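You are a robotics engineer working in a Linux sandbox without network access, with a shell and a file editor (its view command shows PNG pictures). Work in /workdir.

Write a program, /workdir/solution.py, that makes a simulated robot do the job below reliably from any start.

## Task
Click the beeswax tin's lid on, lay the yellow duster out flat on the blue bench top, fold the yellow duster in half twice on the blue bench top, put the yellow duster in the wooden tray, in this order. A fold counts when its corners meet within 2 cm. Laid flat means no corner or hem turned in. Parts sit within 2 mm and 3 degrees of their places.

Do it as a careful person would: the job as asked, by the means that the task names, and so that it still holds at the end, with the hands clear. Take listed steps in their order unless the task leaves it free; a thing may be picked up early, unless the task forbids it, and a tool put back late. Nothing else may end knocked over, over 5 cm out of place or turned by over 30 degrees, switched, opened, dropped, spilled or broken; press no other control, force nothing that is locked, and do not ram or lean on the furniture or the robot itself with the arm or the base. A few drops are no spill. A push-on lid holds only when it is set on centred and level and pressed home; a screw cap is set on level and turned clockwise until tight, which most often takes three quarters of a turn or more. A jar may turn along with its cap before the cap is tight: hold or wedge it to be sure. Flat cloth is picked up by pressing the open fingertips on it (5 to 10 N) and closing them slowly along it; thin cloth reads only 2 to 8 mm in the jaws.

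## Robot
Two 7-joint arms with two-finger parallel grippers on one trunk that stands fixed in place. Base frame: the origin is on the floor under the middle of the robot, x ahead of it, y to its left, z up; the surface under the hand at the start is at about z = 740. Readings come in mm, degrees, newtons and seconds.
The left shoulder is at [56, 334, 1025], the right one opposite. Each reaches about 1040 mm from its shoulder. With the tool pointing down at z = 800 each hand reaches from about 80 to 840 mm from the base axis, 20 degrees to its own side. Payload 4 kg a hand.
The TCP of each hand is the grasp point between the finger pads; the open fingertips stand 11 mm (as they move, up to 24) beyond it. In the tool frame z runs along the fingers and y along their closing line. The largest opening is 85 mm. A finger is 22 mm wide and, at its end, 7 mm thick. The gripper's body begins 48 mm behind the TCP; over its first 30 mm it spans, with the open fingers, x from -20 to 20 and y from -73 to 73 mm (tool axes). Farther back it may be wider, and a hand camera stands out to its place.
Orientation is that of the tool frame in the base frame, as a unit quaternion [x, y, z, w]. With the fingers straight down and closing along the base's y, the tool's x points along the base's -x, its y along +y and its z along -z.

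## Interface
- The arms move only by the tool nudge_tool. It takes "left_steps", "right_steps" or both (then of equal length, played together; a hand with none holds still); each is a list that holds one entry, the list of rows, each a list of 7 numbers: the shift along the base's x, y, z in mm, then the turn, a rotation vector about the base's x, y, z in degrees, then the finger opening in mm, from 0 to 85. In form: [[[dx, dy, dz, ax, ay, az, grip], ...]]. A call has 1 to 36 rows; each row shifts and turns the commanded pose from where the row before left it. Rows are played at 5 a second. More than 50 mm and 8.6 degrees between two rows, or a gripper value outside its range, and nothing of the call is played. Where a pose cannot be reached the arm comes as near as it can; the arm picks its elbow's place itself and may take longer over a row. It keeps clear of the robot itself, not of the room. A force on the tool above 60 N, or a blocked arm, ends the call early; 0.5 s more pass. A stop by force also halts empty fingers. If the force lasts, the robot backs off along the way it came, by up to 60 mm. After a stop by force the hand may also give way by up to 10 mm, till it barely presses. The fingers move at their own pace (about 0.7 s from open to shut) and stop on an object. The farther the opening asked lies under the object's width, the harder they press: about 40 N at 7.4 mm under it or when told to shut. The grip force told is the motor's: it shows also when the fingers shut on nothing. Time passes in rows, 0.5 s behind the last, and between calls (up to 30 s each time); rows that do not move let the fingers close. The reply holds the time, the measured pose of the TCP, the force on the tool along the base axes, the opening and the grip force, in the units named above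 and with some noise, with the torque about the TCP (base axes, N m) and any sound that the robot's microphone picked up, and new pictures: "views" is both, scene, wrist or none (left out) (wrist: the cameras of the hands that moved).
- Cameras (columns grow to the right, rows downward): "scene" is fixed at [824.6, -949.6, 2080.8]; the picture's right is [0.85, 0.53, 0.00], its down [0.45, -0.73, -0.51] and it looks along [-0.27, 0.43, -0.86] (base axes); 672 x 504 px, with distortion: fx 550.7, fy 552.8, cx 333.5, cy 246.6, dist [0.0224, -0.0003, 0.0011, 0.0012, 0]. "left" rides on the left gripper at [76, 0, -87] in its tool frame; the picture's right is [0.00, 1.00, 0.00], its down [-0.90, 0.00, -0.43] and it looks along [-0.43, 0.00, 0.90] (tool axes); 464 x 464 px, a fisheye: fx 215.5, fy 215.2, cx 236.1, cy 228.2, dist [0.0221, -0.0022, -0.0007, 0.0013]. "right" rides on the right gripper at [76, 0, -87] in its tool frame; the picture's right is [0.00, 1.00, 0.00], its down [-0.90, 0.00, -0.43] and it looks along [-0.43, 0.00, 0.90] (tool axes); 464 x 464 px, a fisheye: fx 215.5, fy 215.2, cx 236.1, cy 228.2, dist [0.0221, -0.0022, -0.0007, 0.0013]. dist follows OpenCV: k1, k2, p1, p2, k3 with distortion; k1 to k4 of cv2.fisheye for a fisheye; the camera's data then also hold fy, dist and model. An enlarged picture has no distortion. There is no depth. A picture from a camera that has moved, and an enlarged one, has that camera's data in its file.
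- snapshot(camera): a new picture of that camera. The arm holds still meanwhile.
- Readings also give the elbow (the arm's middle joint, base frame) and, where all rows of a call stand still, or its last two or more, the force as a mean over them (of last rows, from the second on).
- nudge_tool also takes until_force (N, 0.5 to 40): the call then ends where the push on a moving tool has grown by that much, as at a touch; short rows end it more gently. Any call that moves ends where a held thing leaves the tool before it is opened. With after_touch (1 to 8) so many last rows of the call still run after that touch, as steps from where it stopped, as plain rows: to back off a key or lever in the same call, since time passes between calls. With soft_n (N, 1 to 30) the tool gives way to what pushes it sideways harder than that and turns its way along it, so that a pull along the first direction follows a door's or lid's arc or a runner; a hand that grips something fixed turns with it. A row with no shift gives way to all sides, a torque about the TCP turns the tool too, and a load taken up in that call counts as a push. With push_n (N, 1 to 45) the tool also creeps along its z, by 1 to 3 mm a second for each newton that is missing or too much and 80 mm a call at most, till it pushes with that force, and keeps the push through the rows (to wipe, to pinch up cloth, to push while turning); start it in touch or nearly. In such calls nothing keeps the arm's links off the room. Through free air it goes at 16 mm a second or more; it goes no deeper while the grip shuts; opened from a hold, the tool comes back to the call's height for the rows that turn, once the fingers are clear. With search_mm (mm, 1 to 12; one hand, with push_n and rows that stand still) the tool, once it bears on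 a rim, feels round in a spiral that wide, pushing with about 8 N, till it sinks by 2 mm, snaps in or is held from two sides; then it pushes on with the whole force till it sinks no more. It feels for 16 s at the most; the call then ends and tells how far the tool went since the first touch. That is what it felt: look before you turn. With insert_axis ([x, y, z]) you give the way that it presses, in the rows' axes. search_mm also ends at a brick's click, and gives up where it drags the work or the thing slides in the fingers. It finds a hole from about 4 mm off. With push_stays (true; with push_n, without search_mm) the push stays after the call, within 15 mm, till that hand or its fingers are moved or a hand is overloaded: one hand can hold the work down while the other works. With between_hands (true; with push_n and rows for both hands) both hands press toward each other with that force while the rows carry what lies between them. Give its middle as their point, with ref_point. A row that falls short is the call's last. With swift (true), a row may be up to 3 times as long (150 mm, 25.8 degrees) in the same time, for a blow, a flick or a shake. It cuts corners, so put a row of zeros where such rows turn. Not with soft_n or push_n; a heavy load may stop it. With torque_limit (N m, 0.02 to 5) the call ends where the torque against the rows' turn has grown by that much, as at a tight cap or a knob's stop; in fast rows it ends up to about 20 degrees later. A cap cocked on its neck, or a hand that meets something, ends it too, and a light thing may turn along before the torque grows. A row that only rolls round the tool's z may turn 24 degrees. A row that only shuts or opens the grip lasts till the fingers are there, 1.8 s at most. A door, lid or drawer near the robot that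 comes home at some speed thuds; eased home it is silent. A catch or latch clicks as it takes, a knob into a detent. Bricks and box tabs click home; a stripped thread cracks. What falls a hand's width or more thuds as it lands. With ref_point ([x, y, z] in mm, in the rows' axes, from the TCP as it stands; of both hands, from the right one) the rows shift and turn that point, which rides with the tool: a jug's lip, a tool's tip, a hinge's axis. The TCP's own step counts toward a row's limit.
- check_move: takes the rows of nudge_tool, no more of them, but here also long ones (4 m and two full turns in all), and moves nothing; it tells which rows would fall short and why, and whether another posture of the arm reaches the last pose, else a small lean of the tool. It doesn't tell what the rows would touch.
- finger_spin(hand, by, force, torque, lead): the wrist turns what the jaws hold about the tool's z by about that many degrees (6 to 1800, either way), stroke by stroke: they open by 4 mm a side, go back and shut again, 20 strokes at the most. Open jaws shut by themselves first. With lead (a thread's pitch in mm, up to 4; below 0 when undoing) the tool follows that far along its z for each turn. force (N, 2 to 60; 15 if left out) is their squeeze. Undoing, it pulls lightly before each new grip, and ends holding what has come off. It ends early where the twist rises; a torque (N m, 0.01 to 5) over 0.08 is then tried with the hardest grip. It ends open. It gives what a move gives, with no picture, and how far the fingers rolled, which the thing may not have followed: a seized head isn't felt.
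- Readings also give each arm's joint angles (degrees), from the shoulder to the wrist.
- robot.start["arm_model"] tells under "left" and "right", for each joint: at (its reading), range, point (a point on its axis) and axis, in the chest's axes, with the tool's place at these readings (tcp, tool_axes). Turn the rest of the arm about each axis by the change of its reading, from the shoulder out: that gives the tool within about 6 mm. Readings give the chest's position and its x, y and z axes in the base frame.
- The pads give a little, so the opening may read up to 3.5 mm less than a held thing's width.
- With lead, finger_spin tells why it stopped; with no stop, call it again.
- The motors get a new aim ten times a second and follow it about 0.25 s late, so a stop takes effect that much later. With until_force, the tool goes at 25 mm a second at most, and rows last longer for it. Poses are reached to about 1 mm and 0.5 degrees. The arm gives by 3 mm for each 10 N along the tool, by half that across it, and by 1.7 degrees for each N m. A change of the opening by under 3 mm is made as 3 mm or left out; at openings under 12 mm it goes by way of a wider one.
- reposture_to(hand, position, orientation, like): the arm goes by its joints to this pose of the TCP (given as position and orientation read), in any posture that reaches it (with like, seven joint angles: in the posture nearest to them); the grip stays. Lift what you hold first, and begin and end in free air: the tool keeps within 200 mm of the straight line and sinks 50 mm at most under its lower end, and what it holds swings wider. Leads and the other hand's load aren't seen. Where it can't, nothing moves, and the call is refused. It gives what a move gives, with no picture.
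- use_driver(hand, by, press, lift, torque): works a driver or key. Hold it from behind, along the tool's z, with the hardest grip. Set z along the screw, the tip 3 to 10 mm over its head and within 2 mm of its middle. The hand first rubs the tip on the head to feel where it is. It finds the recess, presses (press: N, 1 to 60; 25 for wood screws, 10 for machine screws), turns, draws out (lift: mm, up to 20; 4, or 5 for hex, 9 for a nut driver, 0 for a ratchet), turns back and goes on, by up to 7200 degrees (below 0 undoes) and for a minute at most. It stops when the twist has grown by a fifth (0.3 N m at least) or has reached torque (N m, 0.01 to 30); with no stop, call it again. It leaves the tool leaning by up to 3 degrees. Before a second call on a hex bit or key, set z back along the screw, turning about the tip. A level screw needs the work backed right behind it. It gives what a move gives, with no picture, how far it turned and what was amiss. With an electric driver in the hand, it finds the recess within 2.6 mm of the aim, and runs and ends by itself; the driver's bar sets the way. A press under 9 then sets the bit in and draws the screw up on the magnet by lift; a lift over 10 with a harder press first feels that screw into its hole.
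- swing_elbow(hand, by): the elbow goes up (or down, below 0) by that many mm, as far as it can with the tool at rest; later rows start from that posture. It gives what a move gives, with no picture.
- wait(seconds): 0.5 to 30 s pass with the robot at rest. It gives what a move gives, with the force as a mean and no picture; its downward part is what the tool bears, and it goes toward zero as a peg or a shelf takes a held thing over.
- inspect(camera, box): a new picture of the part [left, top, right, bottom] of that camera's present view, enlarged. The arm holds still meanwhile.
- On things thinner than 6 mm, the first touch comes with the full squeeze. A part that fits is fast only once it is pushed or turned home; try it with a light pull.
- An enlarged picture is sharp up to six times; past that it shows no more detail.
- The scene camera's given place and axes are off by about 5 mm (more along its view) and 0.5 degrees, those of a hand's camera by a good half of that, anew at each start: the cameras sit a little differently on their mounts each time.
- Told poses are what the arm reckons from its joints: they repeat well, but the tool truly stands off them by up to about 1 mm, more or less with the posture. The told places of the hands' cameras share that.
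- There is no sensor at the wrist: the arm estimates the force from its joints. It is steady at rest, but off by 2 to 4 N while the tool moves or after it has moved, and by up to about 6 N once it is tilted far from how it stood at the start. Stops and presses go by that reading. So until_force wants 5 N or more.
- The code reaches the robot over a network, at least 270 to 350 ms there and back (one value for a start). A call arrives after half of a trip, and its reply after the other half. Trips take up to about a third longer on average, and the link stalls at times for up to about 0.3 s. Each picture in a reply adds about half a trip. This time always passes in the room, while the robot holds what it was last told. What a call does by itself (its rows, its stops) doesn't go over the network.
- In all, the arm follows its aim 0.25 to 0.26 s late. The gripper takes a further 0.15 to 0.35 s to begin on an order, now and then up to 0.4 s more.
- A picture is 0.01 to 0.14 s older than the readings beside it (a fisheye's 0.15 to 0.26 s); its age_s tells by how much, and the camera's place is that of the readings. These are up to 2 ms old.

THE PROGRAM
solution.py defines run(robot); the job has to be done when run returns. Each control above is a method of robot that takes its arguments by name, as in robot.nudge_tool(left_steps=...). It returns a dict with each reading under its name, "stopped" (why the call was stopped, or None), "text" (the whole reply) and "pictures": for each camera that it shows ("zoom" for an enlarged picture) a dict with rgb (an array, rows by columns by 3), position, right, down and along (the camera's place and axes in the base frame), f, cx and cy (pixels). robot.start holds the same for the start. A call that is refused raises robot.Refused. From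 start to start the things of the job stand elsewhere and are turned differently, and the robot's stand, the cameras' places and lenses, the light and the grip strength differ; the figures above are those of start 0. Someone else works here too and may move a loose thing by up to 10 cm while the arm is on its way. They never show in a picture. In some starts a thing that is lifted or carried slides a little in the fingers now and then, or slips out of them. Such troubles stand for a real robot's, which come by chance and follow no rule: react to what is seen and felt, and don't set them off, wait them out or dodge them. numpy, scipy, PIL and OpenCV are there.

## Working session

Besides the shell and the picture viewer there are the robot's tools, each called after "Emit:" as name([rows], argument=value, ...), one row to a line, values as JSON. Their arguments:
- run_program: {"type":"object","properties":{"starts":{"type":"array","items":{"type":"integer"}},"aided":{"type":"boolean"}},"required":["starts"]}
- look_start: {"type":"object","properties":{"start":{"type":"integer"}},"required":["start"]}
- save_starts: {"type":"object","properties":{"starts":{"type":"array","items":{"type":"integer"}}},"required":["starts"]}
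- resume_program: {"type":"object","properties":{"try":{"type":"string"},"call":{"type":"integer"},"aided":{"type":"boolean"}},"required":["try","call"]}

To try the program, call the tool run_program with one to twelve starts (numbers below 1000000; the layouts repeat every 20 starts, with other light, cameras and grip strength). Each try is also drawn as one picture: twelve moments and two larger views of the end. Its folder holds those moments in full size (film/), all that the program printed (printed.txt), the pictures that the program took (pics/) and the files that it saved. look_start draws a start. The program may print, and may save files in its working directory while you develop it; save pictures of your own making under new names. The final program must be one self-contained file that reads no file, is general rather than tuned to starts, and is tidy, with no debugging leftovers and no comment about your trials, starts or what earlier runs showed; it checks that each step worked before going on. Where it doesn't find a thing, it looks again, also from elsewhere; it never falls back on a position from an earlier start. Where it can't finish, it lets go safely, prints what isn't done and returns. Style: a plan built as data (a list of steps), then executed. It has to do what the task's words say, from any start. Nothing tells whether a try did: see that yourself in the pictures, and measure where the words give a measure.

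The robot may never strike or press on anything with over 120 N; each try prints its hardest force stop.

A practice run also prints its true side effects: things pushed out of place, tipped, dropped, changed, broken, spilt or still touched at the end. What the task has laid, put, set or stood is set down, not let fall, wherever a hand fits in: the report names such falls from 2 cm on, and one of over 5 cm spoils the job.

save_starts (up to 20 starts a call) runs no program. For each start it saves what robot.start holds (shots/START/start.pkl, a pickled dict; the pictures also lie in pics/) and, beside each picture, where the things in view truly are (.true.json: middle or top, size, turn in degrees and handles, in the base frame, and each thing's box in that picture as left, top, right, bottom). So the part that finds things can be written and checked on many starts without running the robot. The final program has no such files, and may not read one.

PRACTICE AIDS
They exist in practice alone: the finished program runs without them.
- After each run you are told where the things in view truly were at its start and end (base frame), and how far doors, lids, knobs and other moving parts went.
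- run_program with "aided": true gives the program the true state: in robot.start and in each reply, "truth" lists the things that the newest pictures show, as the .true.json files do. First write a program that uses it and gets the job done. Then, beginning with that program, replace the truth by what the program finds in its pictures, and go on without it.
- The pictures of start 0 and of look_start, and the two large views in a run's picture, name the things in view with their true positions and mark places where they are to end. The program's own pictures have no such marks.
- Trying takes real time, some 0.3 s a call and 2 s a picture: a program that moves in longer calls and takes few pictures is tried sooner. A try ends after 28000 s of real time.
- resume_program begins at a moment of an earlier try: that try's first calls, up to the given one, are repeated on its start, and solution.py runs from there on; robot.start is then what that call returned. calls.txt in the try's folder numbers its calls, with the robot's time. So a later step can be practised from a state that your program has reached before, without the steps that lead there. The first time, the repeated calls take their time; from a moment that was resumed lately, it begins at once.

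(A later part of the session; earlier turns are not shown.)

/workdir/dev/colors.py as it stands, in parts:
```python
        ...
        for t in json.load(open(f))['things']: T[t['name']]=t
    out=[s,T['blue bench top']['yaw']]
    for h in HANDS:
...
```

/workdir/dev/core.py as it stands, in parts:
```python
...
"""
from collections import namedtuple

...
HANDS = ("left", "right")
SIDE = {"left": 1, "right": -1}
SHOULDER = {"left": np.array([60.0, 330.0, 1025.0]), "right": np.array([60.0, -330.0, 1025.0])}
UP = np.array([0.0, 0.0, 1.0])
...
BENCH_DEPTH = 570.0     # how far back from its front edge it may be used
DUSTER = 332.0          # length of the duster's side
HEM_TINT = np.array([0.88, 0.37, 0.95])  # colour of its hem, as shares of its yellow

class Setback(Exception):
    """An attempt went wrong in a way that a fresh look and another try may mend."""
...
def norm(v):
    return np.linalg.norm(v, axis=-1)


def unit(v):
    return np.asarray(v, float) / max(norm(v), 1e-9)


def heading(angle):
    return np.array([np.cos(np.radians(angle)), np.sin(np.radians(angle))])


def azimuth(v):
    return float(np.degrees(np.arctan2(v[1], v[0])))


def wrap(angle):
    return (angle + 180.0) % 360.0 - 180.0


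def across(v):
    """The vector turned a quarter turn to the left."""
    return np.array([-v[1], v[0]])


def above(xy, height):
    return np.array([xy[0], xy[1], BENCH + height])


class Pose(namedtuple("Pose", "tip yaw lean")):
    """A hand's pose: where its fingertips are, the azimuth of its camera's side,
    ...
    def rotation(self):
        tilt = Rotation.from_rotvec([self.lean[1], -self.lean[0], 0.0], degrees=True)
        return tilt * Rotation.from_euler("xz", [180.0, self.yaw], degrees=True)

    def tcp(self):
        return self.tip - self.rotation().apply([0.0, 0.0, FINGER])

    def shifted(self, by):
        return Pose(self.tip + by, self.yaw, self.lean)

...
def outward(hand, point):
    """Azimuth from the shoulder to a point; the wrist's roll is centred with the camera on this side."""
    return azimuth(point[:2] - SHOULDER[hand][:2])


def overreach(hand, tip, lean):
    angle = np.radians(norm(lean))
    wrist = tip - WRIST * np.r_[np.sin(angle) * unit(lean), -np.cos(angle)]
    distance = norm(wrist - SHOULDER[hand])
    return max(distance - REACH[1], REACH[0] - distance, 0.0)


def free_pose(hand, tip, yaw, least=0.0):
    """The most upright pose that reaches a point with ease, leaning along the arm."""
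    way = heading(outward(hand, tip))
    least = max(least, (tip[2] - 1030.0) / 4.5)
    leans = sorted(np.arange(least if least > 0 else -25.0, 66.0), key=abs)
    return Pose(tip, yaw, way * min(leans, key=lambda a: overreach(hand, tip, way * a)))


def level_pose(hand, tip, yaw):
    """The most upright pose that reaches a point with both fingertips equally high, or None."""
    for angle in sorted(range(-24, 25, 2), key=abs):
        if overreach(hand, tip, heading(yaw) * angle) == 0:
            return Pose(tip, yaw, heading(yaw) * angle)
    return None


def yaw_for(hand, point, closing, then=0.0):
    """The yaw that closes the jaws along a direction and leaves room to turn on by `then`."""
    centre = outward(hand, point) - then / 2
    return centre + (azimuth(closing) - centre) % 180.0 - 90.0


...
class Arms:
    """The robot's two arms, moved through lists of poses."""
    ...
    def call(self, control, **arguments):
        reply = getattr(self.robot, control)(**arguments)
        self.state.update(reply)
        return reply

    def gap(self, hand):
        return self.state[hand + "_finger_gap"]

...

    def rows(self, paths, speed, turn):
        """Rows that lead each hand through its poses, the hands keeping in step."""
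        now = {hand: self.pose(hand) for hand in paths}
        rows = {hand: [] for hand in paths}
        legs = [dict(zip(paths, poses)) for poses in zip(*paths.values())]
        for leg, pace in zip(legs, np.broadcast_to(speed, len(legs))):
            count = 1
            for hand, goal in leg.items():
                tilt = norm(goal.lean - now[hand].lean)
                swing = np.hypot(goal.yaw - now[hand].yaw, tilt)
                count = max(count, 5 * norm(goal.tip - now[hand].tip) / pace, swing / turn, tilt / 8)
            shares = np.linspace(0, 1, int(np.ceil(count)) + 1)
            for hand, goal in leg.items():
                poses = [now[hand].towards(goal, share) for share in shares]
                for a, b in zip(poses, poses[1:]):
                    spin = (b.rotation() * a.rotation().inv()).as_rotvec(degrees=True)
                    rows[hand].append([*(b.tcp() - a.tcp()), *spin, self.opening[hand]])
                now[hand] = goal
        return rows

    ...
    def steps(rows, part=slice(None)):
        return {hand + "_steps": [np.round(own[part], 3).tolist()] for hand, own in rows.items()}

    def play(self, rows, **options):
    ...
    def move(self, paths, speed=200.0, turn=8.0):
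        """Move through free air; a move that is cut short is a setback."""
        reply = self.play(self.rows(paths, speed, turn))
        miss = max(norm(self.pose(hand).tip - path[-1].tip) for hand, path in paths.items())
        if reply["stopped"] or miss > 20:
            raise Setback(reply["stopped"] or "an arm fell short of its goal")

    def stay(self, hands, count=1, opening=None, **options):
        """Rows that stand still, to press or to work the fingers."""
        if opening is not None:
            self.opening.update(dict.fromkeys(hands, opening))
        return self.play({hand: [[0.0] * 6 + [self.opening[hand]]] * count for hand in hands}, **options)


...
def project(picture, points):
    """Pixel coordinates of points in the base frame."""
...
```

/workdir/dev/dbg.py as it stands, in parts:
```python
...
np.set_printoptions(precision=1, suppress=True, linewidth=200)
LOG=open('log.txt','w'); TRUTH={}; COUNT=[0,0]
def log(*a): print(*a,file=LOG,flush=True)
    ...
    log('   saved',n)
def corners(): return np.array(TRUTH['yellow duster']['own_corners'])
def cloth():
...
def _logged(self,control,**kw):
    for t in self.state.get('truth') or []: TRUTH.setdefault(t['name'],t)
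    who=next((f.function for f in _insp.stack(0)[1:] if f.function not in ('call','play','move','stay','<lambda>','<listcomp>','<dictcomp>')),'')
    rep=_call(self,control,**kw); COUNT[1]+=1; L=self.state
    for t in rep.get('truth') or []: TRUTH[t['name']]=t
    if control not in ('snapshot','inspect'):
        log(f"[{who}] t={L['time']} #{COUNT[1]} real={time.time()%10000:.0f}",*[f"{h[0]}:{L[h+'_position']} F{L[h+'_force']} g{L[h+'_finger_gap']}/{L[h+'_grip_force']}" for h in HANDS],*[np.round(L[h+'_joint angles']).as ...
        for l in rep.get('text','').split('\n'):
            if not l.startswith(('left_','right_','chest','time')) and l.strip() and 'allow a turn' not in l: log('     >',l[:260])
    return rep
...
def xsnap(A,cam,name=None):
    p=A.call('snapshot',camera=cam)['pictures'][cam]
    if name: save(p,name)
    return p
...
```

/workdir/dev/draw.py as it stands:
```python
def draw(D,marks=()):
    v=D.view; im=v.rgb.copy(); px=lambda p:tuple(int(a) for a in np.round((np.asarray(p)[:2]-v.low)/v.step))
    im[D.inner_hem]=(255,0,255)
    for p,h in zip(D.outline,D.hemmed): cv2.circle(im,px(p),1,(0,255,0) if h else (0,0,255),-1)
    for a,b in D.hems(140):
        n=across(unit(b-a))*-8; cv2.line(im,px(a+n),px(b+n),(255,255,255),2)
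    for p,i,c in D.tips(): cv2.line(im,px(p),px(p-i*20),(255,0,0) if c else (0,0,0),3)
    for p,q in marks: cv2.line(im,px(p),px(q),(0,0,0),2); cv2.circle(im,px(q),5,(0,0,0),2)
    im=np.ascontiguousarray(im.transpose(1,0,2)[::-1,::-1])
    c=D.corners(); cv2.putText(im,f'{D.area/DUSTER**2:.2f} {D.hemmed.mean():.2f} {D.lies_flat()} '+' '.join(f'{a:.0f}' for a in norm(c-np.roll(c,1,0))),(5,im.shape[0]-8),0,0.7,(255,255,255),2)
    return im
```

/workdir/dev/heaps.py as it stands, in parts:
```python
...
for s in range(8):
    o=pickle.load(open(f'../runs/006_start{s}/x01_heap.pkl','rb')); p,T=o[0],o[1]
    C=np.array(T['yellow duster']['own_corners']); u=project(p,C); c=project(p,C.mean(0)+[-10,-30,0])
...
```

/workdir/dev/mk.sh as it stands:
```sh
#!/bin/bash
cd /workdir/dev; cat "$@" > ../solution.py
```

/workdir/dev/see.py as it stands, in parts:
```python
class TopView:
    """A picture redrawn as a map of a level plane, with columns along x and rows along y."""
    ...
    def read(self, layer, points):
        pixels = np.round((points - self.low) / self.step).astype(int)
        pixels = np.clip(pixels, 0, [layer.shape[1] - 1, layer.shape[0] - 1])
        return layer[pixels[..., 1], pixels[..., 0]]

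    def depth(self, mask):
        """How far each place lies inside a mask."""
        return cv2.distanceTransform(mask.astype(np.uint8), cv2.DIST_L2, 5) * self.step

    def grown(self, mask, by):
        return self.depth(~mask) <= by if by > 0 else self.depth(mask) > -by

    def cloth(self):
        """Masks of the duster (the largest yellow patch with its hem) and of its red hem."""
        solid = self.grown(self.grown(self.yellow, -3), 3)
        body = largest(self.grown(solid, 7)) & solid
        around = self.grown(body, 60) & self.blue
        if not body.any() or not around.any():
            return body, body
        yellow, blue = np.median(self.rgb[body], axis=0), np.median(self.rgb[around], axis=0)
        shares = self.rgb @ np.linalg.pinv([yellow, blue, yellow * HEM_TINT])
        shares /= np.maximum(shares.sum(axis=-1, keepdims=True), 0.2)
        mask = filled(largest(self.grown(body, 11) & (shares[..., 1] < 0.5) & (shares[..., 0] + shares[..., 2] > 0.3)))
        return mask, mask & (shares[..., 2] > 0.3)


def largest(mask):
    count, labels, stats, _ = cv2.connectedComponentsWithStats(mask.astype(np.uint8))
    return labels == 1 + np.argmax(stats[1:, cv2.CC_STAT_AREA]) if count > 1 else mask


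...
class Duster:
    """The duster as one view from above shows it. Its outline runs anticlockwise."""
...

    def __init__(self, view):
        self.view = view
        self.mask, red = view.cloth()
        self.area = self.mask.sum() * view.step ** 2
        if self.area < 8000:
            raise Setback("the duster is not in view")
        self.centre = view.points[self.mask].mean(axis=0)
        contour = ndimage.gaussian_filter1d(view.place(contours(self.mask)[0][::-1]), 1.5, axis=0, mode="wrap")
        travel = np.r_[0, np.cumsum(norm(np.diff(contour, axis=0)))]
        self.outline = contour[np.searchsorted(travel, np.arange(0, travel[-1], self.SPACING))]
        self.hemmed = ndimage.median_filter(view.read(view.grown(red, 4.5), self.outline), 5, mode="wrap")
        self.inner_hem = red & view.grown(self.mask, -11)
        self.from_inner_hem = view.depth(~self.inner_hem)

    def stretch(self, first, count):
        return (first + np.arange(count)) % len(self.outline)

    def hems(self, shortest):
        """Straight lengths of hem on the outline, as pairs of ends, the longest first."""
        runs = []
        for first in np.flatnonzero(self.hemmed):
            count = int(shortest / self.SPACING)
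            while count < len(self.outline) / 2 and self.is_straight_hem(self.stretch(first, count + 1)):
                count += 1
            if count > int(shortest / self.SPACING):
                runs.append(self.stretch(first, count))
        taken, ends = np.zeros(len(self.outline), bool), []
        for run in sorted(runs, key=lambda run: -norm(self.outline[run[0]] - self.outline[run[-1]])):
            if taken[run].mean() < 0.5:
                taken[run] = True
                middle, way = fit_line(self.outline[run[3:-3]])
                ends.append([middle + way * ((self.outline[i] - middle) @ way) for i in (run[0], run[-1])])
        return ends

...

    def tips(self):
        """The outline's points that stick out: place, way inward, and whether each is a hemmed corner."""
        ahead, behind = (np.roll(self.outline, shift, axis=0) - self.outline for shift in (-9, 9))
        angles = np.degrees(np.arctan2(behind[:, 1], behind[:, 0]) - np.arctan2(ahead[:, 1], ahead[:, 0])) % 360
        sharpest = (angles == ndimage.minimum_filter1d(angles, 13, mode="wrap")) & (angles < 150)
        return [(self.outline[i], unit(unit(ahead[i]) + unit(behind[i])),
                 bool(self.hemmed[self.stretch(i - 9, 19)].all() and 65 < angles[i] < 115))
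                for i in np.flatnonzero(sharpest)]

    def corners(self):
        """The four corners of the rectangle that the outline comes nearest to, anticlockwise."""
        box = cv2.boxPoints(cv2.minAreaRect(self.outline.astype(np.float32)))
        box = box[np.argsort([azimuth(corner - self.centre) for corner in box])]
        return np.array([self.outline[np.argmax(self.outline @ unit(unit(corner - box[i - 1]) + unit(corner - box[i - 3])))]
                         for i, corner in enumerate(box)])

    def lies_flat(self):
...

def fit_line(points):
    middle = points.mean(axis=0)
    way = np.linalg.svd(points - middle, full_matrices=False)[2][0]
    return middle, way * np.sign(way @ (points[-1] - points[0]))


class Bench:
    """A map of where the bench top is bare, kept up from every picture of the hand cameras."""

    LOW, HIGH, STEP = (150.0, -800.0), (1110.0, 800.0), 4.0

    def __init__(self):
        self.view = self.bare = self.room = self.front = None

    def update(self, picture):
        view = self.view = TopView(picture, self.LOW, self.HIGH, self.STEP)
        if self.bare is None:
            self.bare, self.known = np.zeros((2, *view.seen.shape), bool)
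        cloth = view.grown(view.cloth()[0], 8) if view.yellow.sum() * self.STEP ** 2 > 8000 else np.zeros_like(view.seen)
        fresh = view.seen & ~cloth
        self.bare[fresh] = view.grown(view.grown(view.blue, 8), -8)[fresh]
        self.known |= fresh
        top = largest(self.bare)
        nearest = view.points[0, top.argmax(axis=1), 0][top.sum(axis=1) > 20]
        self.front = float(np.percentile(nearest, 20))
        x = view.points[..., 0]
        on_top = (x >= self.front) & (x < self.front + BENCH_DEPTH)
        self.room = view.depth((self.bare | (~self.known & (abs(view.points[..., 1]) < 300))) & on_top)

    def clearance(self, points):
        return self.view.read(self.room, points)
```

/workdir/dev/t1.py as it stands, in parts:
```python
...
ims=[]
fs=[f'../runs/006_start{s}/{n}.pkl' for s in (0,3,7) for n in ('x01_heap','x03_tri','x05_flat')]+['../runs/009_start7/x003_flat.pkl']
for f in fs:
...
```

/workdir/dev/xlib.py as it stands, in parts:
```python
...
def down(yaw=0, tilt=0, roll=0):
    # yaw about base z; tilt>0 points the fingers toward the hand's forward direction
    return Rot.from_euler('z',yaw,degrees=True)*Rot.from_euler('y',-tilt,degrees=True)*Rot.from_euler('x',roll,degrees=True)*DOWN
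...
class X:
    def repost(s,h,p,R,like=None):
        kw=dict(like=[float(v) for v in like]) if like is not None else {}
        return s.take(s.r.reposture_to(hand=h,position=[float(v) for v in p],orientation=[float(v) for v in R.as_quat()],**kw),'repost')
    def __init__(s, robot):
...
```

View /workdir/dev/s.png

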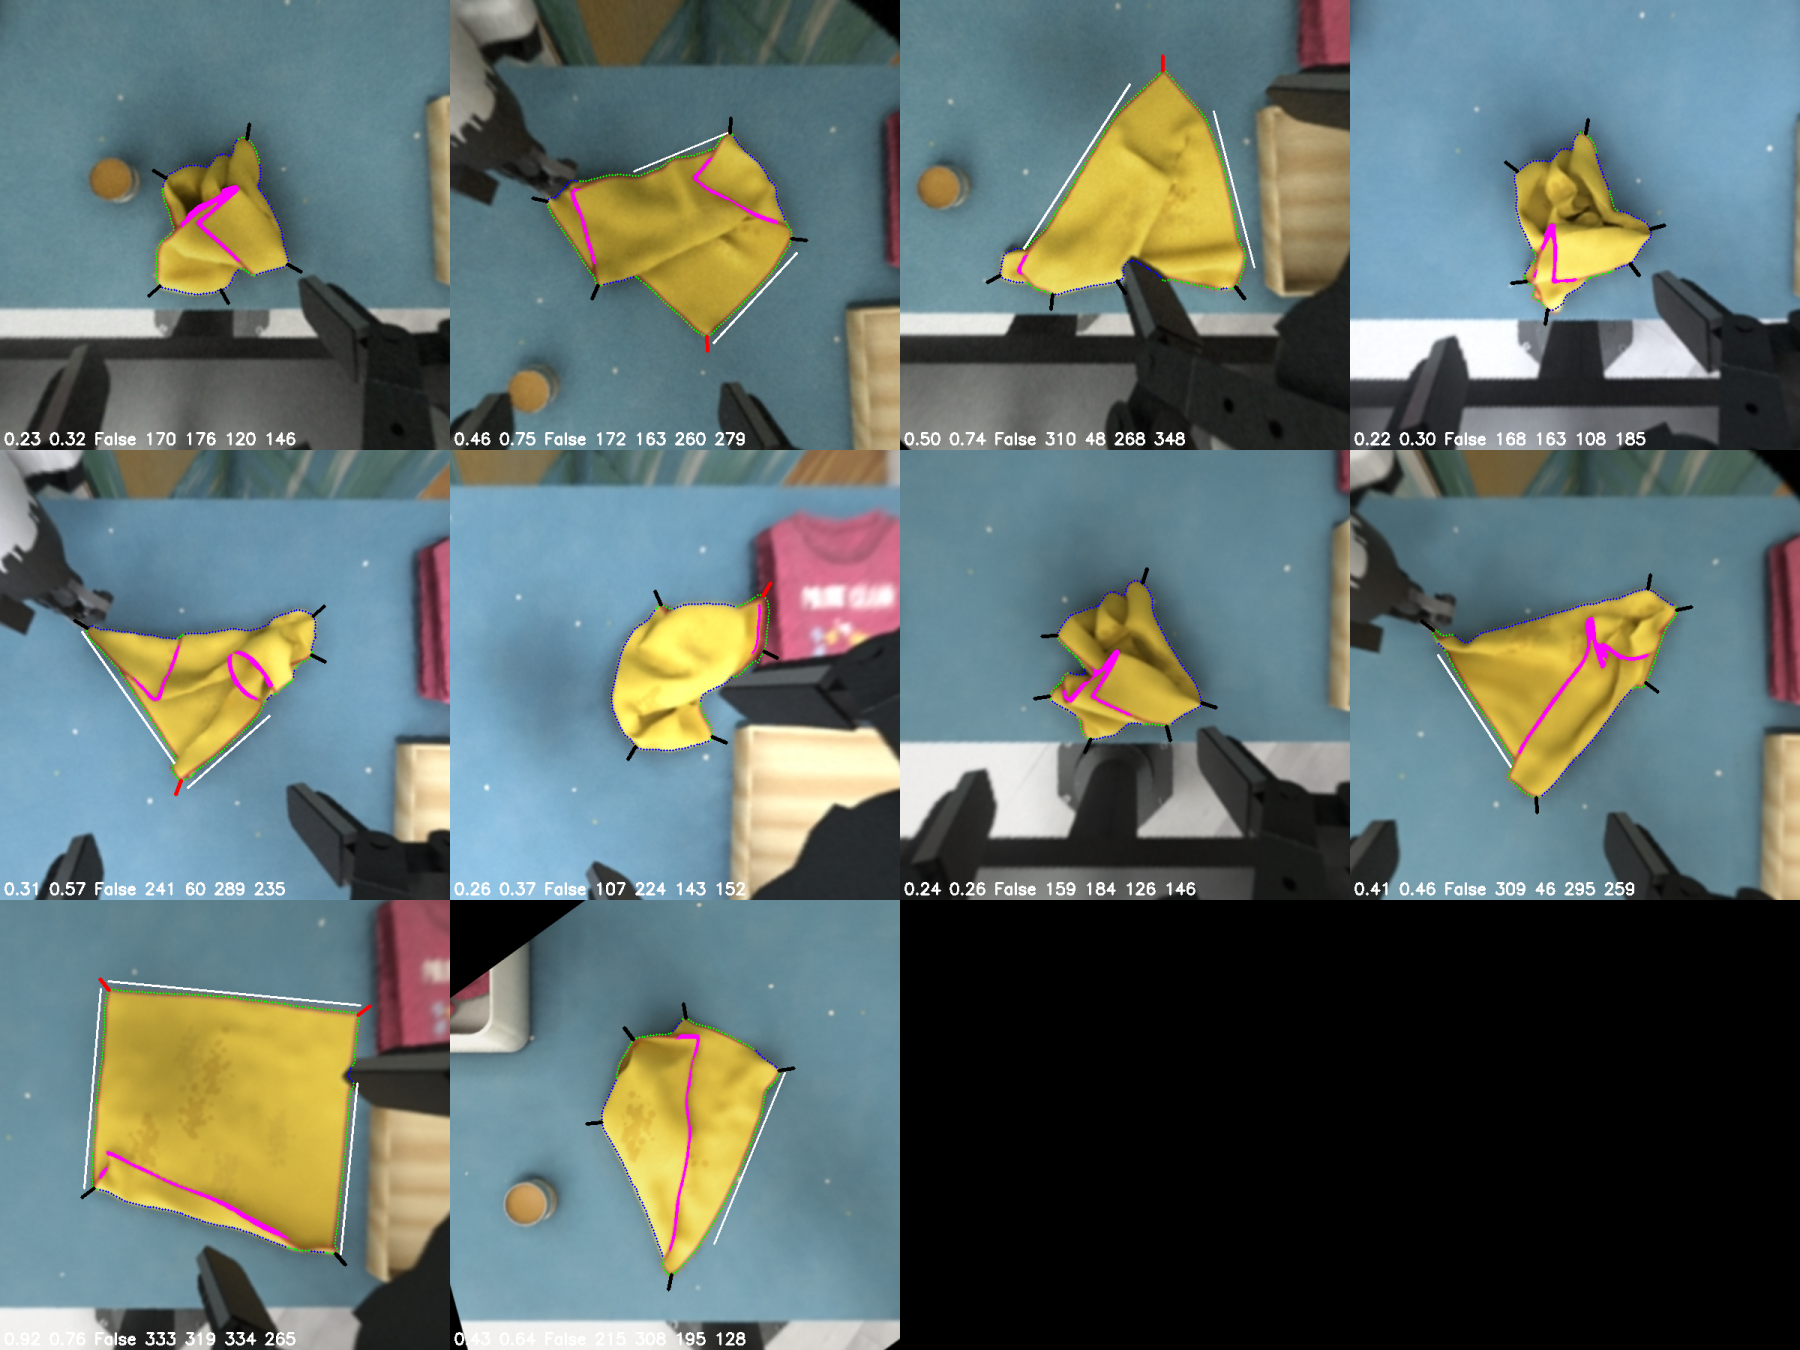

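```bash
cd /workdir/dev; python3 - <<'E'
s=open('see.py').read()
a=s.index("    def hems(self"); b=s.index("    def tips(self")
s=s[:a]+'''    def angles(self, reach):
        """The inner angle at each point of the outline, and the direction that halves it."""
        ahead, behind = (np.roll(self.outline, shift, axis=0) - self.outline for shift in (-reach, reach))
        ahead, behind = (np.degrees(np.arctan2(way[:, 1], way[:, 0])) for way in (ahead, behind))
        inner = (behind - ahead) % 360
        return inner, ahead + inner / 2

    def hems(self, shortest):
        """Lengths of hem on the outline that turn no corner, as lists of points, the longest first."""
        smooth = self.hemmed & (abs(self.angles(5)[0] - 180) < 38)
        start = int(np.argmin(smooth))
        labels, count = ndimage.label(np.roll(smooth, -start))
        runs = []
        for label in range(1, count + 1):
            places = np.flatnonzero(labels == label)
            run = self.outline[self.stretch(start + places[0] - 3, len(places) + 6)]
            while len(run) > 12 and bow(run) > 0.11:
                run = min(run[2:], run[:-2], key=bow)
            if norm(run[-1] - run[0]) >= shortest:
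                runs.append(run)
        return sorted(runs, key=len, reverse=True)

'''+s[b:]
a=s.index("        ahead, behind = (np.roll(self.outline, shift, axis=0) - self.outline for shift in (-9, 9))"); b=s.index("    def corners(self")
s=s[:a]+'''        angles, halfway = self.angles(9)
        sharpest = (angles == ndimage.minimum_filter1d(angles, 13, mode="wrap")) & (angles < 150)
        return [(self.outline[i], heading(halfway[i]),
                 bool(self.hemmed[self.stretch(i - 9, 19)].all() and 65 < angles[i] < 115))
                for i in np.flatnonzero(sharpest)]

'''+s[b:]
a=s.index("def fit_line"); b=s.index("class Bench")
s=s[:a]+'''def bow(points):
    """How far a line of points strays from its chord, as a share of the chord."""
    chord = points[-1] - points[0]
    return np.abs((points - points[0]) @ across(chord)).max() / max(chord @ chord, 1.0)


'''+s[b:]
open('see.py','w').write(s)
s=open('core.py').read().replace("[0.88, 0.37, 0.95]","[0.82, 0.35, 0.88]"); open('core.py','w').write(s)
s=open('draw.py').read()
s=s.replace("for a,b in D.hems(140):\n","for r in D.hems(140):\n        a,b=r[0],r[-1]\n"); open('draw.py','w').write(s)
E
cat > act.py <<'E'
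# ---------------------------------------------------------------- planning

class Bite(namedtuple("Bite", "point way opening")):
    """A pinch: the inner finger rests on `point` while the outer one sweeps up to it along `way`."""

    def middle(self):
        return self.point - self.way * self.opening / 2

    def fingers(self):
        return np.array([self.point - self.way * (self.opening + 4), self.point + self.way * 4])

    def span(self):
        return np.linspace(self.point - self.way * self.opening, self.point, 6)


# A carry takes each hand from its bite and first pose through a path, and lets go at the path's end.
Carry = namedtuple("Carry", "bites poses paths")


def other(hand):
    return HANDS[1 - HANDS.index(hand)]


def parked(hand):
    tip = np.array([400.0, 480.0 * SIDE[hand], 1030.0])
    return Pose(tip, outward(hand, tip), np.zeros(2))


def look_pose(hand, target, height):
    """A pose from which the hand's camera sees a place from above, clear of the fingers."""
    yaw = outward(hand, target)
    way = heading(yaw)
    poses = [Pose(above(target - way * (60 + height * np.tan(np.radians(lean))), height), yaw, way * lean)
             for lean in range(0, 46, 3)]
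    return min(poses, key=lambda pose: overreach(hand, pose.tip, pose.lean))


def pinch_pose(hand, bite, then=0.0):
    middle = bite.middle()
    return level_pose(hand, above(middle, 2.5), yaw_for(hand, middle, bite.way, then))


def landing_pose(hand, point, yaw):
    return level_pose(hand, above(point, 5), yaw) or free_pose(hand, above(point, 8), yaw)


def lay_places(bench, travel, length, width, lead):
    """End points for a drag along `travel`, each with the cost of the strip of bench that it covers."""
    ends = np.mgrid[330:800:10, -420:421:10].reshape(2, -1).T.astype(float)
    back, side = (a.ravel() for a in np.meshgrid(np.linspace(-lead, length - lead, 13), np.linspace(-0.5, 0.5, 9)))
    way = heading(travel)
    spots = ends[:, None] - np.outer(back, way) + np.outer(side * width, across(way))
    x, y = spots[..., 0], abs(spots[..., 1])
    cost = (np.maximum(35 - bench.clearance(spots), 0) ** 2 + 0.01 * np.maximum(y - 180, 0) ** 2
            + 0.1 * np.maximum(np.maximum(x - 740, 360 - x), 0) ** 2)
    return ends, cost.mean(axis=1)


def hem_bite(duster, bench, run, slant):
    """A bite near the first end of a length of hem, on a single layer if there is one, or None."""
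    bites = []
    for index in range(min(len(run) // 3, 20)):
        along = unit(run[index + 9] - run[index + 3])
        inward = across(along) * np.sign(across(along) @ (duster.centre - run[index]))
        way = inward * np.cos(np.radians(slant)) + along * np.sin(np.radians(slant))
        bite = Bite(run[index] + 9 * inward + (9 if slant else 13) * along + way * 44, way, 44.0)
        if bench.clearance(bite.fingers()).min() > 15 and duster.view.read(duster.mask, bite.span()[1:]).all():
            layered = duster.view.read(duster.from_inner_hem, bite.span()).min() < 13
            bites.append((index + 16 * layered, bite))
    return min(bites, key=lambda entry: entry[0])[1] if bites else None


def hem_carry(bench, bites, travel):
    """Both hands hang the duster up by one hem and drag it down flat along `travel`, or None."""
    left, right = (bites[hand].point for hand in HANDS)
    turn = wrap(90 - azimuth(left - right))
    poses = {hand: pinch_pose(hand, bites[hand], turn) for hand in HANDS}
    if abs(turn) > 100 or None in poses.values():
        return None
    ends, costs = lay_places(bench, travel, DUSTER, DUSTER, 40)
    way, origin = heading(travel), (left + right) / 2
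    starts = ends[:, 0] - 390 * way[0]
    end = ends[np.argmin(costs + 1e4 * ((starts < 300) | (starts > bench.front + BENCH_DEPTH)))]
    start = end - way * 390
    route = [(origin + (start - origin) * share, share, height)
             for share, height in ((0, 60), (0.15, 230), (0.55, 360), (1, 375))]
    route += [(end - way * back, 1, height) for back, height in ((300, 270), (45, 25))]
    paths = {}
    for hand in HANDS:
        def offset(share):
            return SIDE[hand] * heading(90 - turn * (1 - share)) * (norm(left - right) / 2 - 2)
        paths[hand] = [free_pose(hand, above(middle + offset(share), height), poses[hand].yaw + turn * share)
                       for middle, share, height in route]
        paths[hand].append(landing_pose(hand, end + offset(1), poses[hand].yaw + turn))
    return Carry(bites, poses, paths)


def hem_carries(duster, bench):
    """Ways to spread the duster from two bites on one hem, the most promising first."""
    found = []
    for run in duster.hems(170):
        for slant in (45, 0):
            pair = [hem_bite(duster, bench, points, slant) for points in (run, run[::-1])]
            if None in pair or norm(pair[0].point - pair[1].point) < 150:
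                continue
            for travel, order in ((180, pair), (0, pair[::-1])):
                carry = hem_carry(bench, dict(zip(HANDS, order)), travel)
                if carry:
                    turn = abs(carry.paths["left"][-1].yaw - carry.poses["left"].yaw)
                    held = norm(pair[0].middle() - pair[1].middle()) + 0.6 * slant
                    found.append((held - 0.4 * turn, carry))
    return [carry for _, carry in sorted(found, key=lambda entry: -entry[0])]


def tip_carry(bench, hand, bite):
    """One hand hangs the duster up by one point and draws it out long on the bench, or None."""
    options = []
    for travel in range(0, 360, 15):
        ends, costs = lay_places(bench, travel, 450, 220, 30)
        starts = ends - heading(travel) * 500
        far = norm(starts - SHOULDER[hand][:2])
        fits = ((far > 340) & (far < 850) & (norm(ends - SHOULDER[hand][:2]) < 780)
                & (starts[:, 0] > max(bench.front, 300)) & (starts[:, 0] < bench.front + BENCH_DEPTH - 20))
        costs = costs + 120 * heading(travel)[0] ** 2 + 1e4 * ~fits
        options.append((costs.min(), travel, ends[np.argmin(costs)]))
    _, travel, end = min(options, key=lambda option: option[0])
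    way = heading(travel)
    turn = wrap(travel + 180 - azimuth(bite.way))
    pose = pinch_pose(hand, bite, np.clip(turn, -100, 100))
    if pose is None:
        return None
    start = end - way * 500
    route = [(bite.point + (start - bite.point) * share, share, height)
             for share, height in ((0, 80), (0.2, 300), (0.6, 450), (1, 480))] + [(end - way * 50, 1, 30)]

    def yaw(point, share):
        return np.clip(pose.yaw + turn * share, outward(hand, point) - 135, outward(hand, point) + 135)
    path = [free_pose(hand, above(point, height), yaw(point, share)) for point, share, height in route]
    return Carry({hand: bite}, {hand: pose}, {hand: path + [landing_pose(hand, end, yaw(end, 1))]})


def tip_carries(duster, bench, avoid):
    """Ways to draw the duster out by a point that sticks out, the most promising first."""
    def promise(tip):
        point, _, is_corner = tip
        hemmed = duster.hemmed[norm(duster.outline - point) < 30].mean()
        used = sum(norm(point - place) < 70 for place in avoid)
        return norm(point - duster.centre) + 60 * is_corner + 40 * hemmed - 150 * used

    for point, inward, _ in sorted(duster.tips(), key=promise, reverse=True):
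        for swing in (0, 40, -40, 80, -80):
            way = heading(azimuth(inward) + swing)
            bite = Bite(point + inward * 30 + way * 24, way, 48.0)
            if bench.clearance(bite.fingers()).min() > 15:
                for hand in sorted(HANDS, key=lambda hand: -SIDE[hand] * point[1]):
                    carry = tip_carry(bench, hand, bite) if pinch_pose(hand, bite) else None
                    if carry:
                        yield carry


# ---------------------------------------------------------------- the job

class Job:
    """The robot at its bench, with what it has seen there."""

    def __init__(self, robot):
        self.arms = Arms(robot)
        self.bench = Bench()
        self.duster_at = None
        self.spent = []

    def snapshot(self, hand):
        return self.arms.call("snapshot", camera=hand)["pictures"][hand]

    def enlarge(self, hand, picture, points, margin=6):
        pixels = project(picture, points)
        middle, half = (pixels.max(axis=0) + pixels.min(axis=0)) / 2, np.ptp(pixels, axis=0).max() / 2 + margin
        box = np.clip([*(middle - half), *(middle + half)], 0, len(picture["rgb"]) - 1)
        return self.arms.call("inspect", camera=hand, box=[int(edge) for edge in box])["pictures"]["zoom"]

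    def survey(self):
        """Bring both arms to a posture with room for the wrists, and map the bench."""
        for hand, y in (("left", 380.0), ("right", -300.0)):
            pose = Pose(np.array([350.0, y, 1010.0]), 0.0, np.zeros(2))
            self.arms.call("reposture_to", hand=hand, position=pose.tcp().tolist(),
                           orientation=pose.rotation().as_quat().tolist(), like=[0, 10, 0, 100, 0, 70, 0])
        for hand in HANDS:
            self.bench.update(self.snapshot(hand))
        self.duster_at = self.bench.view.points[self.bench.view.cloth()[0]].mean(axis=0)

    def look(self, height=300.0):
        """The duster as it lies now, seen from straight above."""
        for _ in range(3):
            target = self.duster_at
            hand = "left" if target[1] > 0 else "right"
            self.arms.opening[hand] = 85.0
            self.arms.move({hand: [look_pose(hand, target, height)], other(hand): [parked(other(hand))]}, 300, 16)
            picture = self.snapshot(hand)
            self.bench.update(picture)
            rough = Duster(TopView(picture, target - 450, target + 450, 2.0))
            self.duster_at = (rough.outline.min(axis=0) + rough.outline.max(axis=0)) / 2
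            if norm(self.duster_at - target) < 80:
                break
        close = self.enlarge(hand, picture, np.array([above(point, 0) for point in rough.outline]), 12)
        return Duster(TopView(close, rough.outline.min(axis=0) - 50, rough.outline.max(axis=0) + 50))

    def pinch(self, bites, poses):
        """Press the open fingertips on the cloth and close them along it."""
        arms = self.arms
        arms.opening.update({hand: bite.opening for hand, bite in bites.items()})
        paths = {hand: [pose.shifted(UP * 90), pose.shifted(UP * 15), pose] for hand, pose in poses.items()}
        paths.update({hand: [parked(hand)] * 3 for hand in HANDS if hand not in bites})
        arms.move(paths, [300, 200, 60], 16)
        arms.stay(bites, 5, push_n=8)
        arms.opening.update(dict.fromkeys(bites, 0.0))
        arms.play({hand: [[*(bite.way * bite.opening * share), 0, 0, 0, 0, 0] for share in (0.2, 0.2, 0.08, 0.01, 0.01)]
                   for hand, bite in bites.items()}, push_n=8)
        weak = [hand for hand in bites if arms.state[hand + "_grip_force"] < 12]
        if weak:
            arms.stay(weak, 1, 4.0)
            arms.stay(weak, 1, 0.0)
        if not all(1.7 < arms.gap(hand) < 16 for hand in bites):
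            self.let_go(bites)
            raise Setback("the pinch did not take the cloth")

    def let_go(self, bites):
        """Open the fingers along the bench, which smooths the pinched ridge out, and lift them."""
        arms = self.arms
        ways = {}
        for hand in bites:
            pose = arms.pose(hand)
            ways[hand] = across(heading(pose.yaw)) * self.inner[hand]
        arms.stay(bites, 3, push_n=5)
        arms.opening.update({hand: bite.opening for hand, bite in bites.items()})
        arms.play({hand: [[*(-ways[hand] * bite.opening * share), 0, 0, 0, 0, bite.opening]
                          for share in (0.2, 0.2, 0.1, 0.05, 0.05)] for hand, bite in bites.items()}, push_n=5)
        arms.move({hand: [arms.pose(hand).shifted(UP * 110)] for hand in bites})

    def follow(self, paths, speed=200.0):
        """Carry cloth along paths; a hand that loses its hold goes on, so the rest is set down."""
        arms = self.arms
        for _ in range(3):
            reply = arms.play(arms.rows(paths, speed, 12.0))
            if "left the tool" not in (reply["stopped"] or ""):
                break
            hand, path = next(iter(paths.items()))
            passed = int(np.argmin([norm(pose.tip - arms.pose(hand).tip) for pose in path[:-1]] or [0]))
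            paths = {hand: path[min(passed + 1, len(path) - 1):] for hand, path in paths.items()}
        if reply["stopped"]:
            raise Setback(reply["stopped"])

    def can_do(self, carry):
        paths = {hand: [pose.shifted(UP * 90), pose, *carry.paths[hand]] for hand, pose in carry.poses.items()}
        paths.update({hand: [parked(hand)] * len(paths[other(hand)]) for hand in HANDS if hand not in paths})
        return self.arms.can_move(paths)

    def spread(self):
        """One move towards a flat duster; true if it lies flat already."""
        duster = self.look()
        note_duster(duster)
        if duster.lies_flat():
            return True
        options = itertools.chain(hem_carries(duster, self.bench), tip_carries(duster, self.bench, self.spent))
        carry = next(filter(self.can_do, itertools.islice(options, 12)), None)
        if carry is None:
            raise Setback("no part of the duster can be taken")
        note_carry(duster, carry)
        self.inner = {hand: np.sign(across(heading(carry.poses[hand].yaw)) @ bite.way) for hand, bite in carry.bites.items()}
        self.spent += [bite.point for bite in carry.bites.values()]
        self.pinch(carry.bites, carry.poses)
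        self.follow(carry.paths)
        self.let_go(carry.bites)
        path = next(iter(carry.paths.values()))
        self.spent = [path[-1].tip[:2] for path in carry.paths.values()]
        self.duster_at = np.mean(self.spent, axis=0) + unit(path[-2].tip[:2] - path[-1].tip[:2]) * 150
        return False


E
python3 - <<'E'
s=open('/workdir/dev/core.py').read()
s=s.replace("from collections import namedtuple","import itertools\nfrom collections import namedtuple")
s=s.replace("    def stay(self",'''    def can_move(self, paths):
        reply = self.call("check_move", **self.steps(self.rows(paths, 2000.0, 60.0, 60.0)))
        return "short" not in reply["text"]

    def stay(self''')
s=s.replace("def rows(self, paths, speed, turn):","def rows(self, paths, speed, turn, tilting=8.0):").replace("tilt / 8)","tilt / tilting)")
open('/workdir/dev/core.py','w').write(s)
s=open('/workdir/dev/dbg.py').read()
s=s.replace("('call','play','move','stay',","('call','play','move','stay','can_move',")
s=s.replace("    if control not in ('snapshot','inspect'):","    if control=='check_move': log('   check:',' | '.join(l[:200] for l in rep['text'].split('\\n') if not l.startswith(('left_','right_','chest','time'))))\n    elif control in ('snapshot','inspect'): LAST[control]=next(iter(rep['pictures'].values()))\n    else:")
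s=s.replace("COUNT=[0,0]","COUNT=[0,0]; LAST={}")
s+='''
def note_duster(D):
    cloth(); c=D.corners(); log('   SEEN area %.2f hemmed %.2f inner %d flat %s'%(D.area/DUSTER**2,D.hemmed.mean(),D.inner_hem.sum(),D.lies_flat()),norm(c-np.roll(c,1,0)),c.ravel())
    COUNT[0]+=1; LAST['n']=f'x{COUNT[0]:03d}_look'; pickle.dump((LAST['inspect'],dict(TRUTH),LAST['snapshot']),open(LAST['n']+'.pkl','wb'))
    cv2.imwrite(LAST['n']+'.png',frame(draw(D))[...,::-1])
def frame(im,size=560):
    k=min(1,size/max(im.shape[:2])); im=cv2.resize(im,None,fx=k,fy=k); o=np.zeros((size,size,3),np.uint8); o[:im.shape[0],:im.shape[1]]=im; return o
def note_carry(D,c):
    log('   CARRY',*[f'{h} bite {b.point} az {azimuth(b.way):.0f} yaw {c.poses[h].yaw:.0f} lean {c.poses[h].lean} -> {c.paths[h][-1].tip} yaw {c.paths[h][-1].yaw:.0f};' for h,b in c.bites.items()])
    cv2.imwrite(LAST['n']+'.png',frame(draw(D,[(b.point-b.way*b.opening,b.point) for b in c.bites.values()]))[...,::-1])
'''
open('/workdir/dev/dbg.py','w').write(s)
E
cat > e8.py <<'E'
def run(robot):
    J=Job(robot); J.survey()
    for i in range(5):
        try:
            if J.spread(): print('flat after',i); break
        except Setback as e: log('SETBACK',e); print(i,e)
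    else: note_duster(J.look())
E
./mk.sh core.py see.py act.py draw.py dbg.py e8.py
cat > t2.py <<'E'
import pickle,glob,time,sys,os
os.chdir('/tmp'); exec(open('/workdir/solution.py').read()); os.chdir('/workdir/dev')
ims=[]
fs=[f'../runs/006_start{s}/{n}.pkl' for s in (0,3,7) for n in ('x01_heap','x03_tri','x05_flat')]+['../runs/009_start7/x003_flat.pkl']
for f in fs:
    p,T=pickle.load(open(f,'rb'))[:2]; c=np.array(T['yellow duster']['centre'][:2]); t=time.time()
    B=Bench(); B.update(pickle.load(open(os.path.dirname(f).replace('009','006')+'/x01_heap.pkl','rb'))[0])
    D=Duster(TopView(p,c-300,c+300)); o=hem_carries(D,B); c=o[0] if o else next(tip_carries(D,B,[]))
    print(f,'%.1f'%(time.time()-t),B.front,T['blue bench top']['top'][0]-290,len(o),*[f'{h} {b.point} lean {c.poses[h].lean} -> {c.paths[h][3].tip} {c.paths[h][-1].tip} yaw {c.poses[h].yaw:.0f} {c.paths[h][-1].yaw:.0f};' for h,b in c.bites.items()])
    ims.append(frame(draw(D,[(b.point-b.way*b.opening,b.point) for b in c.bites.values()]),400))
ims.append(frame(cv2.cvtColor(np.clip(B.room*3,0,255).astype(np.uint8).T[::-1,::-1].copy(),cv2.COLOR_GRAY2RGB),400))
while len(ims)%4: ims.append(ims[0]*0)
cv2.imwrite('s.png',np.vstack([np.hstack(ims[i:i+4]) for i in range(0,len(ims),4)])[...,::-1])
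E
rm -f s.png; python3 t2.py
```

```text
Traceback (most recent call last):
  File "/workdir/dev/t2.py", line 8, in <module>
    D=Duster(TopView(p,c-300,c+300)); o=hem_carries(D,B); c=o[0] if o else next(tip_carries(D,B,[]))
                                                                           ~~~~^^^^^^^^^^^^^^^^^^^^^
StopIteration
```

View /workdir/dev/s.png

```text
The path /workdir/dev/s.png does not exist. Please provide a valid path.
```

```bash
cd /workdir/dev; sed -i "s|exec(open('/workdir/solution.py').read())|exec(open('/workdir/solution.py').read().replace('from_middle[..., 1] < 24','from_middle[..., 1] < 75'))|" t2.py; python3 t2.py
```

```text
Traceback (most recent call last):
  File "/workdir/dev/t2.py", line 8, in <module>
    D=Duster(TopView(p,c-300,c+300)); o=hem_carries(D,B); c=o[0] if o else next(tip_carries(D,B,[]))
                                                                           ~~~~^^^^^^^^^^^^^^^^^^^^^
StopIteration
```

View /workdir/dev/s.png

```text
The path /workdir/dev/s.png does not exist. Please provide a valid path.
```

```bash
cd /workdir/dev; cat > /tmp/d.py <<'E'
import pickle,os
os.chdir('/tmp'); exec(open('/workdir/solution.py').read().replace('from_middle[..., 1] < 24','from_middle[..., 1] < 75')); os.chdir('/workdir/dev')
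p,T=pickle.load(open('../runs/006_start0/x01_heap.pkl','rb'))[:2]; c=np.array(T['yellow duster']['centre'][:2])
B=Bench(); B.update(p); print(B.front,B.room.max(),B.bare.mean())
D=Duster(TopView(p,c-300,c+300))
for t in D.tips():
    b=Bite(t[0]+t[1]*54,t[1],48.); print(t,B.clearance(b.fingers()),pinch_pose('right',b))
E
python3 /tmp/d.py
```

```text
230.0 188.67596 0.22744791666666667
(array([ 456.3, -102. ]), array([-1. ,  0.2]), False) [0. 0.] Pose(tip=array([426.7, -97.4, 742.5]), yaw=81.11157356339581, lean=array([0., 0.]))
(array([404. ,   6.3]), array([-0.5, -0.9]), False) [0. 0.] Pose(tip=array([388.6, -19.4, 742.5]), yaw=-30.90326866912865, lean=array([ 0., -0.]))
(array([260.2,  14. ]), array([ 0.7, -0.7]), False) [0. 0.] Pose(tip=array([280.2,  -8.4, 742.5]), yaw=41.83077510650085, lean=array([0., 0.]))
(array([254.7, -67. ]), array([0.9, 0.5]), False) [0. 0.] Pose(tip=array([280.9, -52.5, 742.5]), yaw=118.90414816961524, lean=array([-0.,  0.]))
(array([ 289. , -156.4]), array([0.5, 0.9]), False) [0. 0.] Pose(tip=array([ 304. , -130.5,  742.5]), yaw=-30.075249531742372, lean=array([ 0., -0.]))
```

```bash
cd /workdir/dev; python3 - <<'E'
s=open('see.py').read()
s=s.replace('''    def cloth(self):
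        """Masks of the duster (the largest yellow patch with its hem) and of its red hem."""
        solid = self.grown(self.grown(self.yellow, -3), 3)
''','''    def cloth(self, front):
        """Masks of the duster (the largest yellow patch on the bench, with its hem) and of its red hem."""
        x, y = self.points[..., 0], self.points[..., 1]
        on_bench = (x > front - 80) & (x < front + BENCH_DEPTH) & (abs(y) < 700)
        solid = self.grown(self.grown(self.yellow & on_bench, -3), 3)
''')
s=s.replace("    def __init__(self, view):\n        self.view = view\n        self.mask, red = view.cloth()","    def __init__(self, view, front):\n        self.view = view\n        self.mask, red = view.cloth(front)")
a=s.index("    def __init__(self):\n        self.view = self.bare"); b=s.index("    def clearance")
s=s[:a]+'''    def __init__(self, pictures):
        views = [TopView(picture, self.LOW, self.HIGH, self.STEP) for picture in pictures]
        top = largest(np.any([view.blue & view.seen for view in views], axis=0))
        if top.sum() * self.STEP ** 2 < 150000:
            raise Setback("the bench top is not in view")
        self.front = float(np.percentile(views[0].points[0, top.argmax(axis=1), 0][top.sum(axis=1) > 20], 20))
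        self.bare = abs(views[0].points[..., 1]) < 300
        for picture in pictures:
            self.update(picture)

    def update(self, picture):
        view = self.view = TopView(picture, self.LOW, self.HIGH, self.STEP)
        cloth = view.cloth(self.front)[0]
        fresh = view.seen & ~view.grown(cloth, 8) if cloth.sum() * self.STEP ** 2 > 8000 else view.seen
        self.bare[fresh] = view.grown(view.grown(view.blue, 8), -8)[fresh]
        x = view.points[..., 0]
        self.room = view.depth(self.bare & (x >= self.front) & (x < self.front + BENCH_DEPTH))

'''+s[b:]
open('see.py','w').write(s)
s=open('act.py').read()
s=s.replace("self.bench = Bench()","self.bench = None")
s=s.replace('''        for hand in HANDS:
            self.bench.update(self.snapshot(hand))
        self.duster_at = self.bench.view.points[self.bench.view.cloth()[0]].mean(axis=0)
''','''        self.bench = Bench([self.snapshot(hand) for hand in HANDS])
        self.duster_at = Duster(self.bench.view, self.bench.front).centre
''')
s=s.replace("target + 450, 2.0))","target + 450, 2.0), self.bench.front)").replace("rough.outline.max(axis=0) + 50))","rough.outline.max(axis=0) + 50), self.bench.front)")
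open('act.py','w').write(s)
s=open('t2.py').read()
s=s.replace("B=Bench(); B.update(pickle","B=Bench([pickle").replace("'rb'))[0])\n    D=Duster(TopView(p,c-300,c+300))","'rb'))[0]])\n    D=Duster(TopView(p,c-300,c+300),B.front)")
open('t2.py','w').write(s)
E
./mk.sh core.py see.py act.py draw.py dbg.py e8.py; python3 t2.py
```

```text
Traceback (most recent call last):
  File "/workdir/dev/t2.py", line 8, in <module>
    D=Duster(TopView(p,c-300,c+300),B.front); o=hem_carries(D,B); c=o[0] if o else next(tip_carries(D,B,[]))
                                                                                   ~~~~^^^^^^^^^^^^^^^^^^^^^
StopIteration
```

View /workdir/dev/s.png

```text
The path /workdir/dev/s.png does not exist. Please provide a valid path.
```

```bash
cd /workdir/dev; cat > /tmp/d.py <<'E'
import pickle,os
os.chdir('/tmp'); exec(open('/workdir/solution.py').read().replace('from_middle[..., 1] < 24','from_middle[..., 1] < 75')); os.chdir('/workdir/dev')
p,T=pickle.load(open('../runs/006_start0/x01_heap.pkl','rb'))[:2]; c=np.array(T['yellow duster']['centre'][:2])
B=Bench([p]); print(B.front,B.room.max(),B.bare.mean()); v=B.view
g=lambda m:cv2.cvtColor((m*255).astype(np.uint8),cv2.COLOR_GRAY2RGB)
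cv2.imwrite('s.png',np.hstack([v.rgb,g(v.seen),g(v.yellow),g(v.cloth(B.front)[0]),g(B.bare),g(B.room/200)])[...,::-1])
E
python3 /tmp/d.py
```

```text
230.0 188.67596 0.3877083333333333
```

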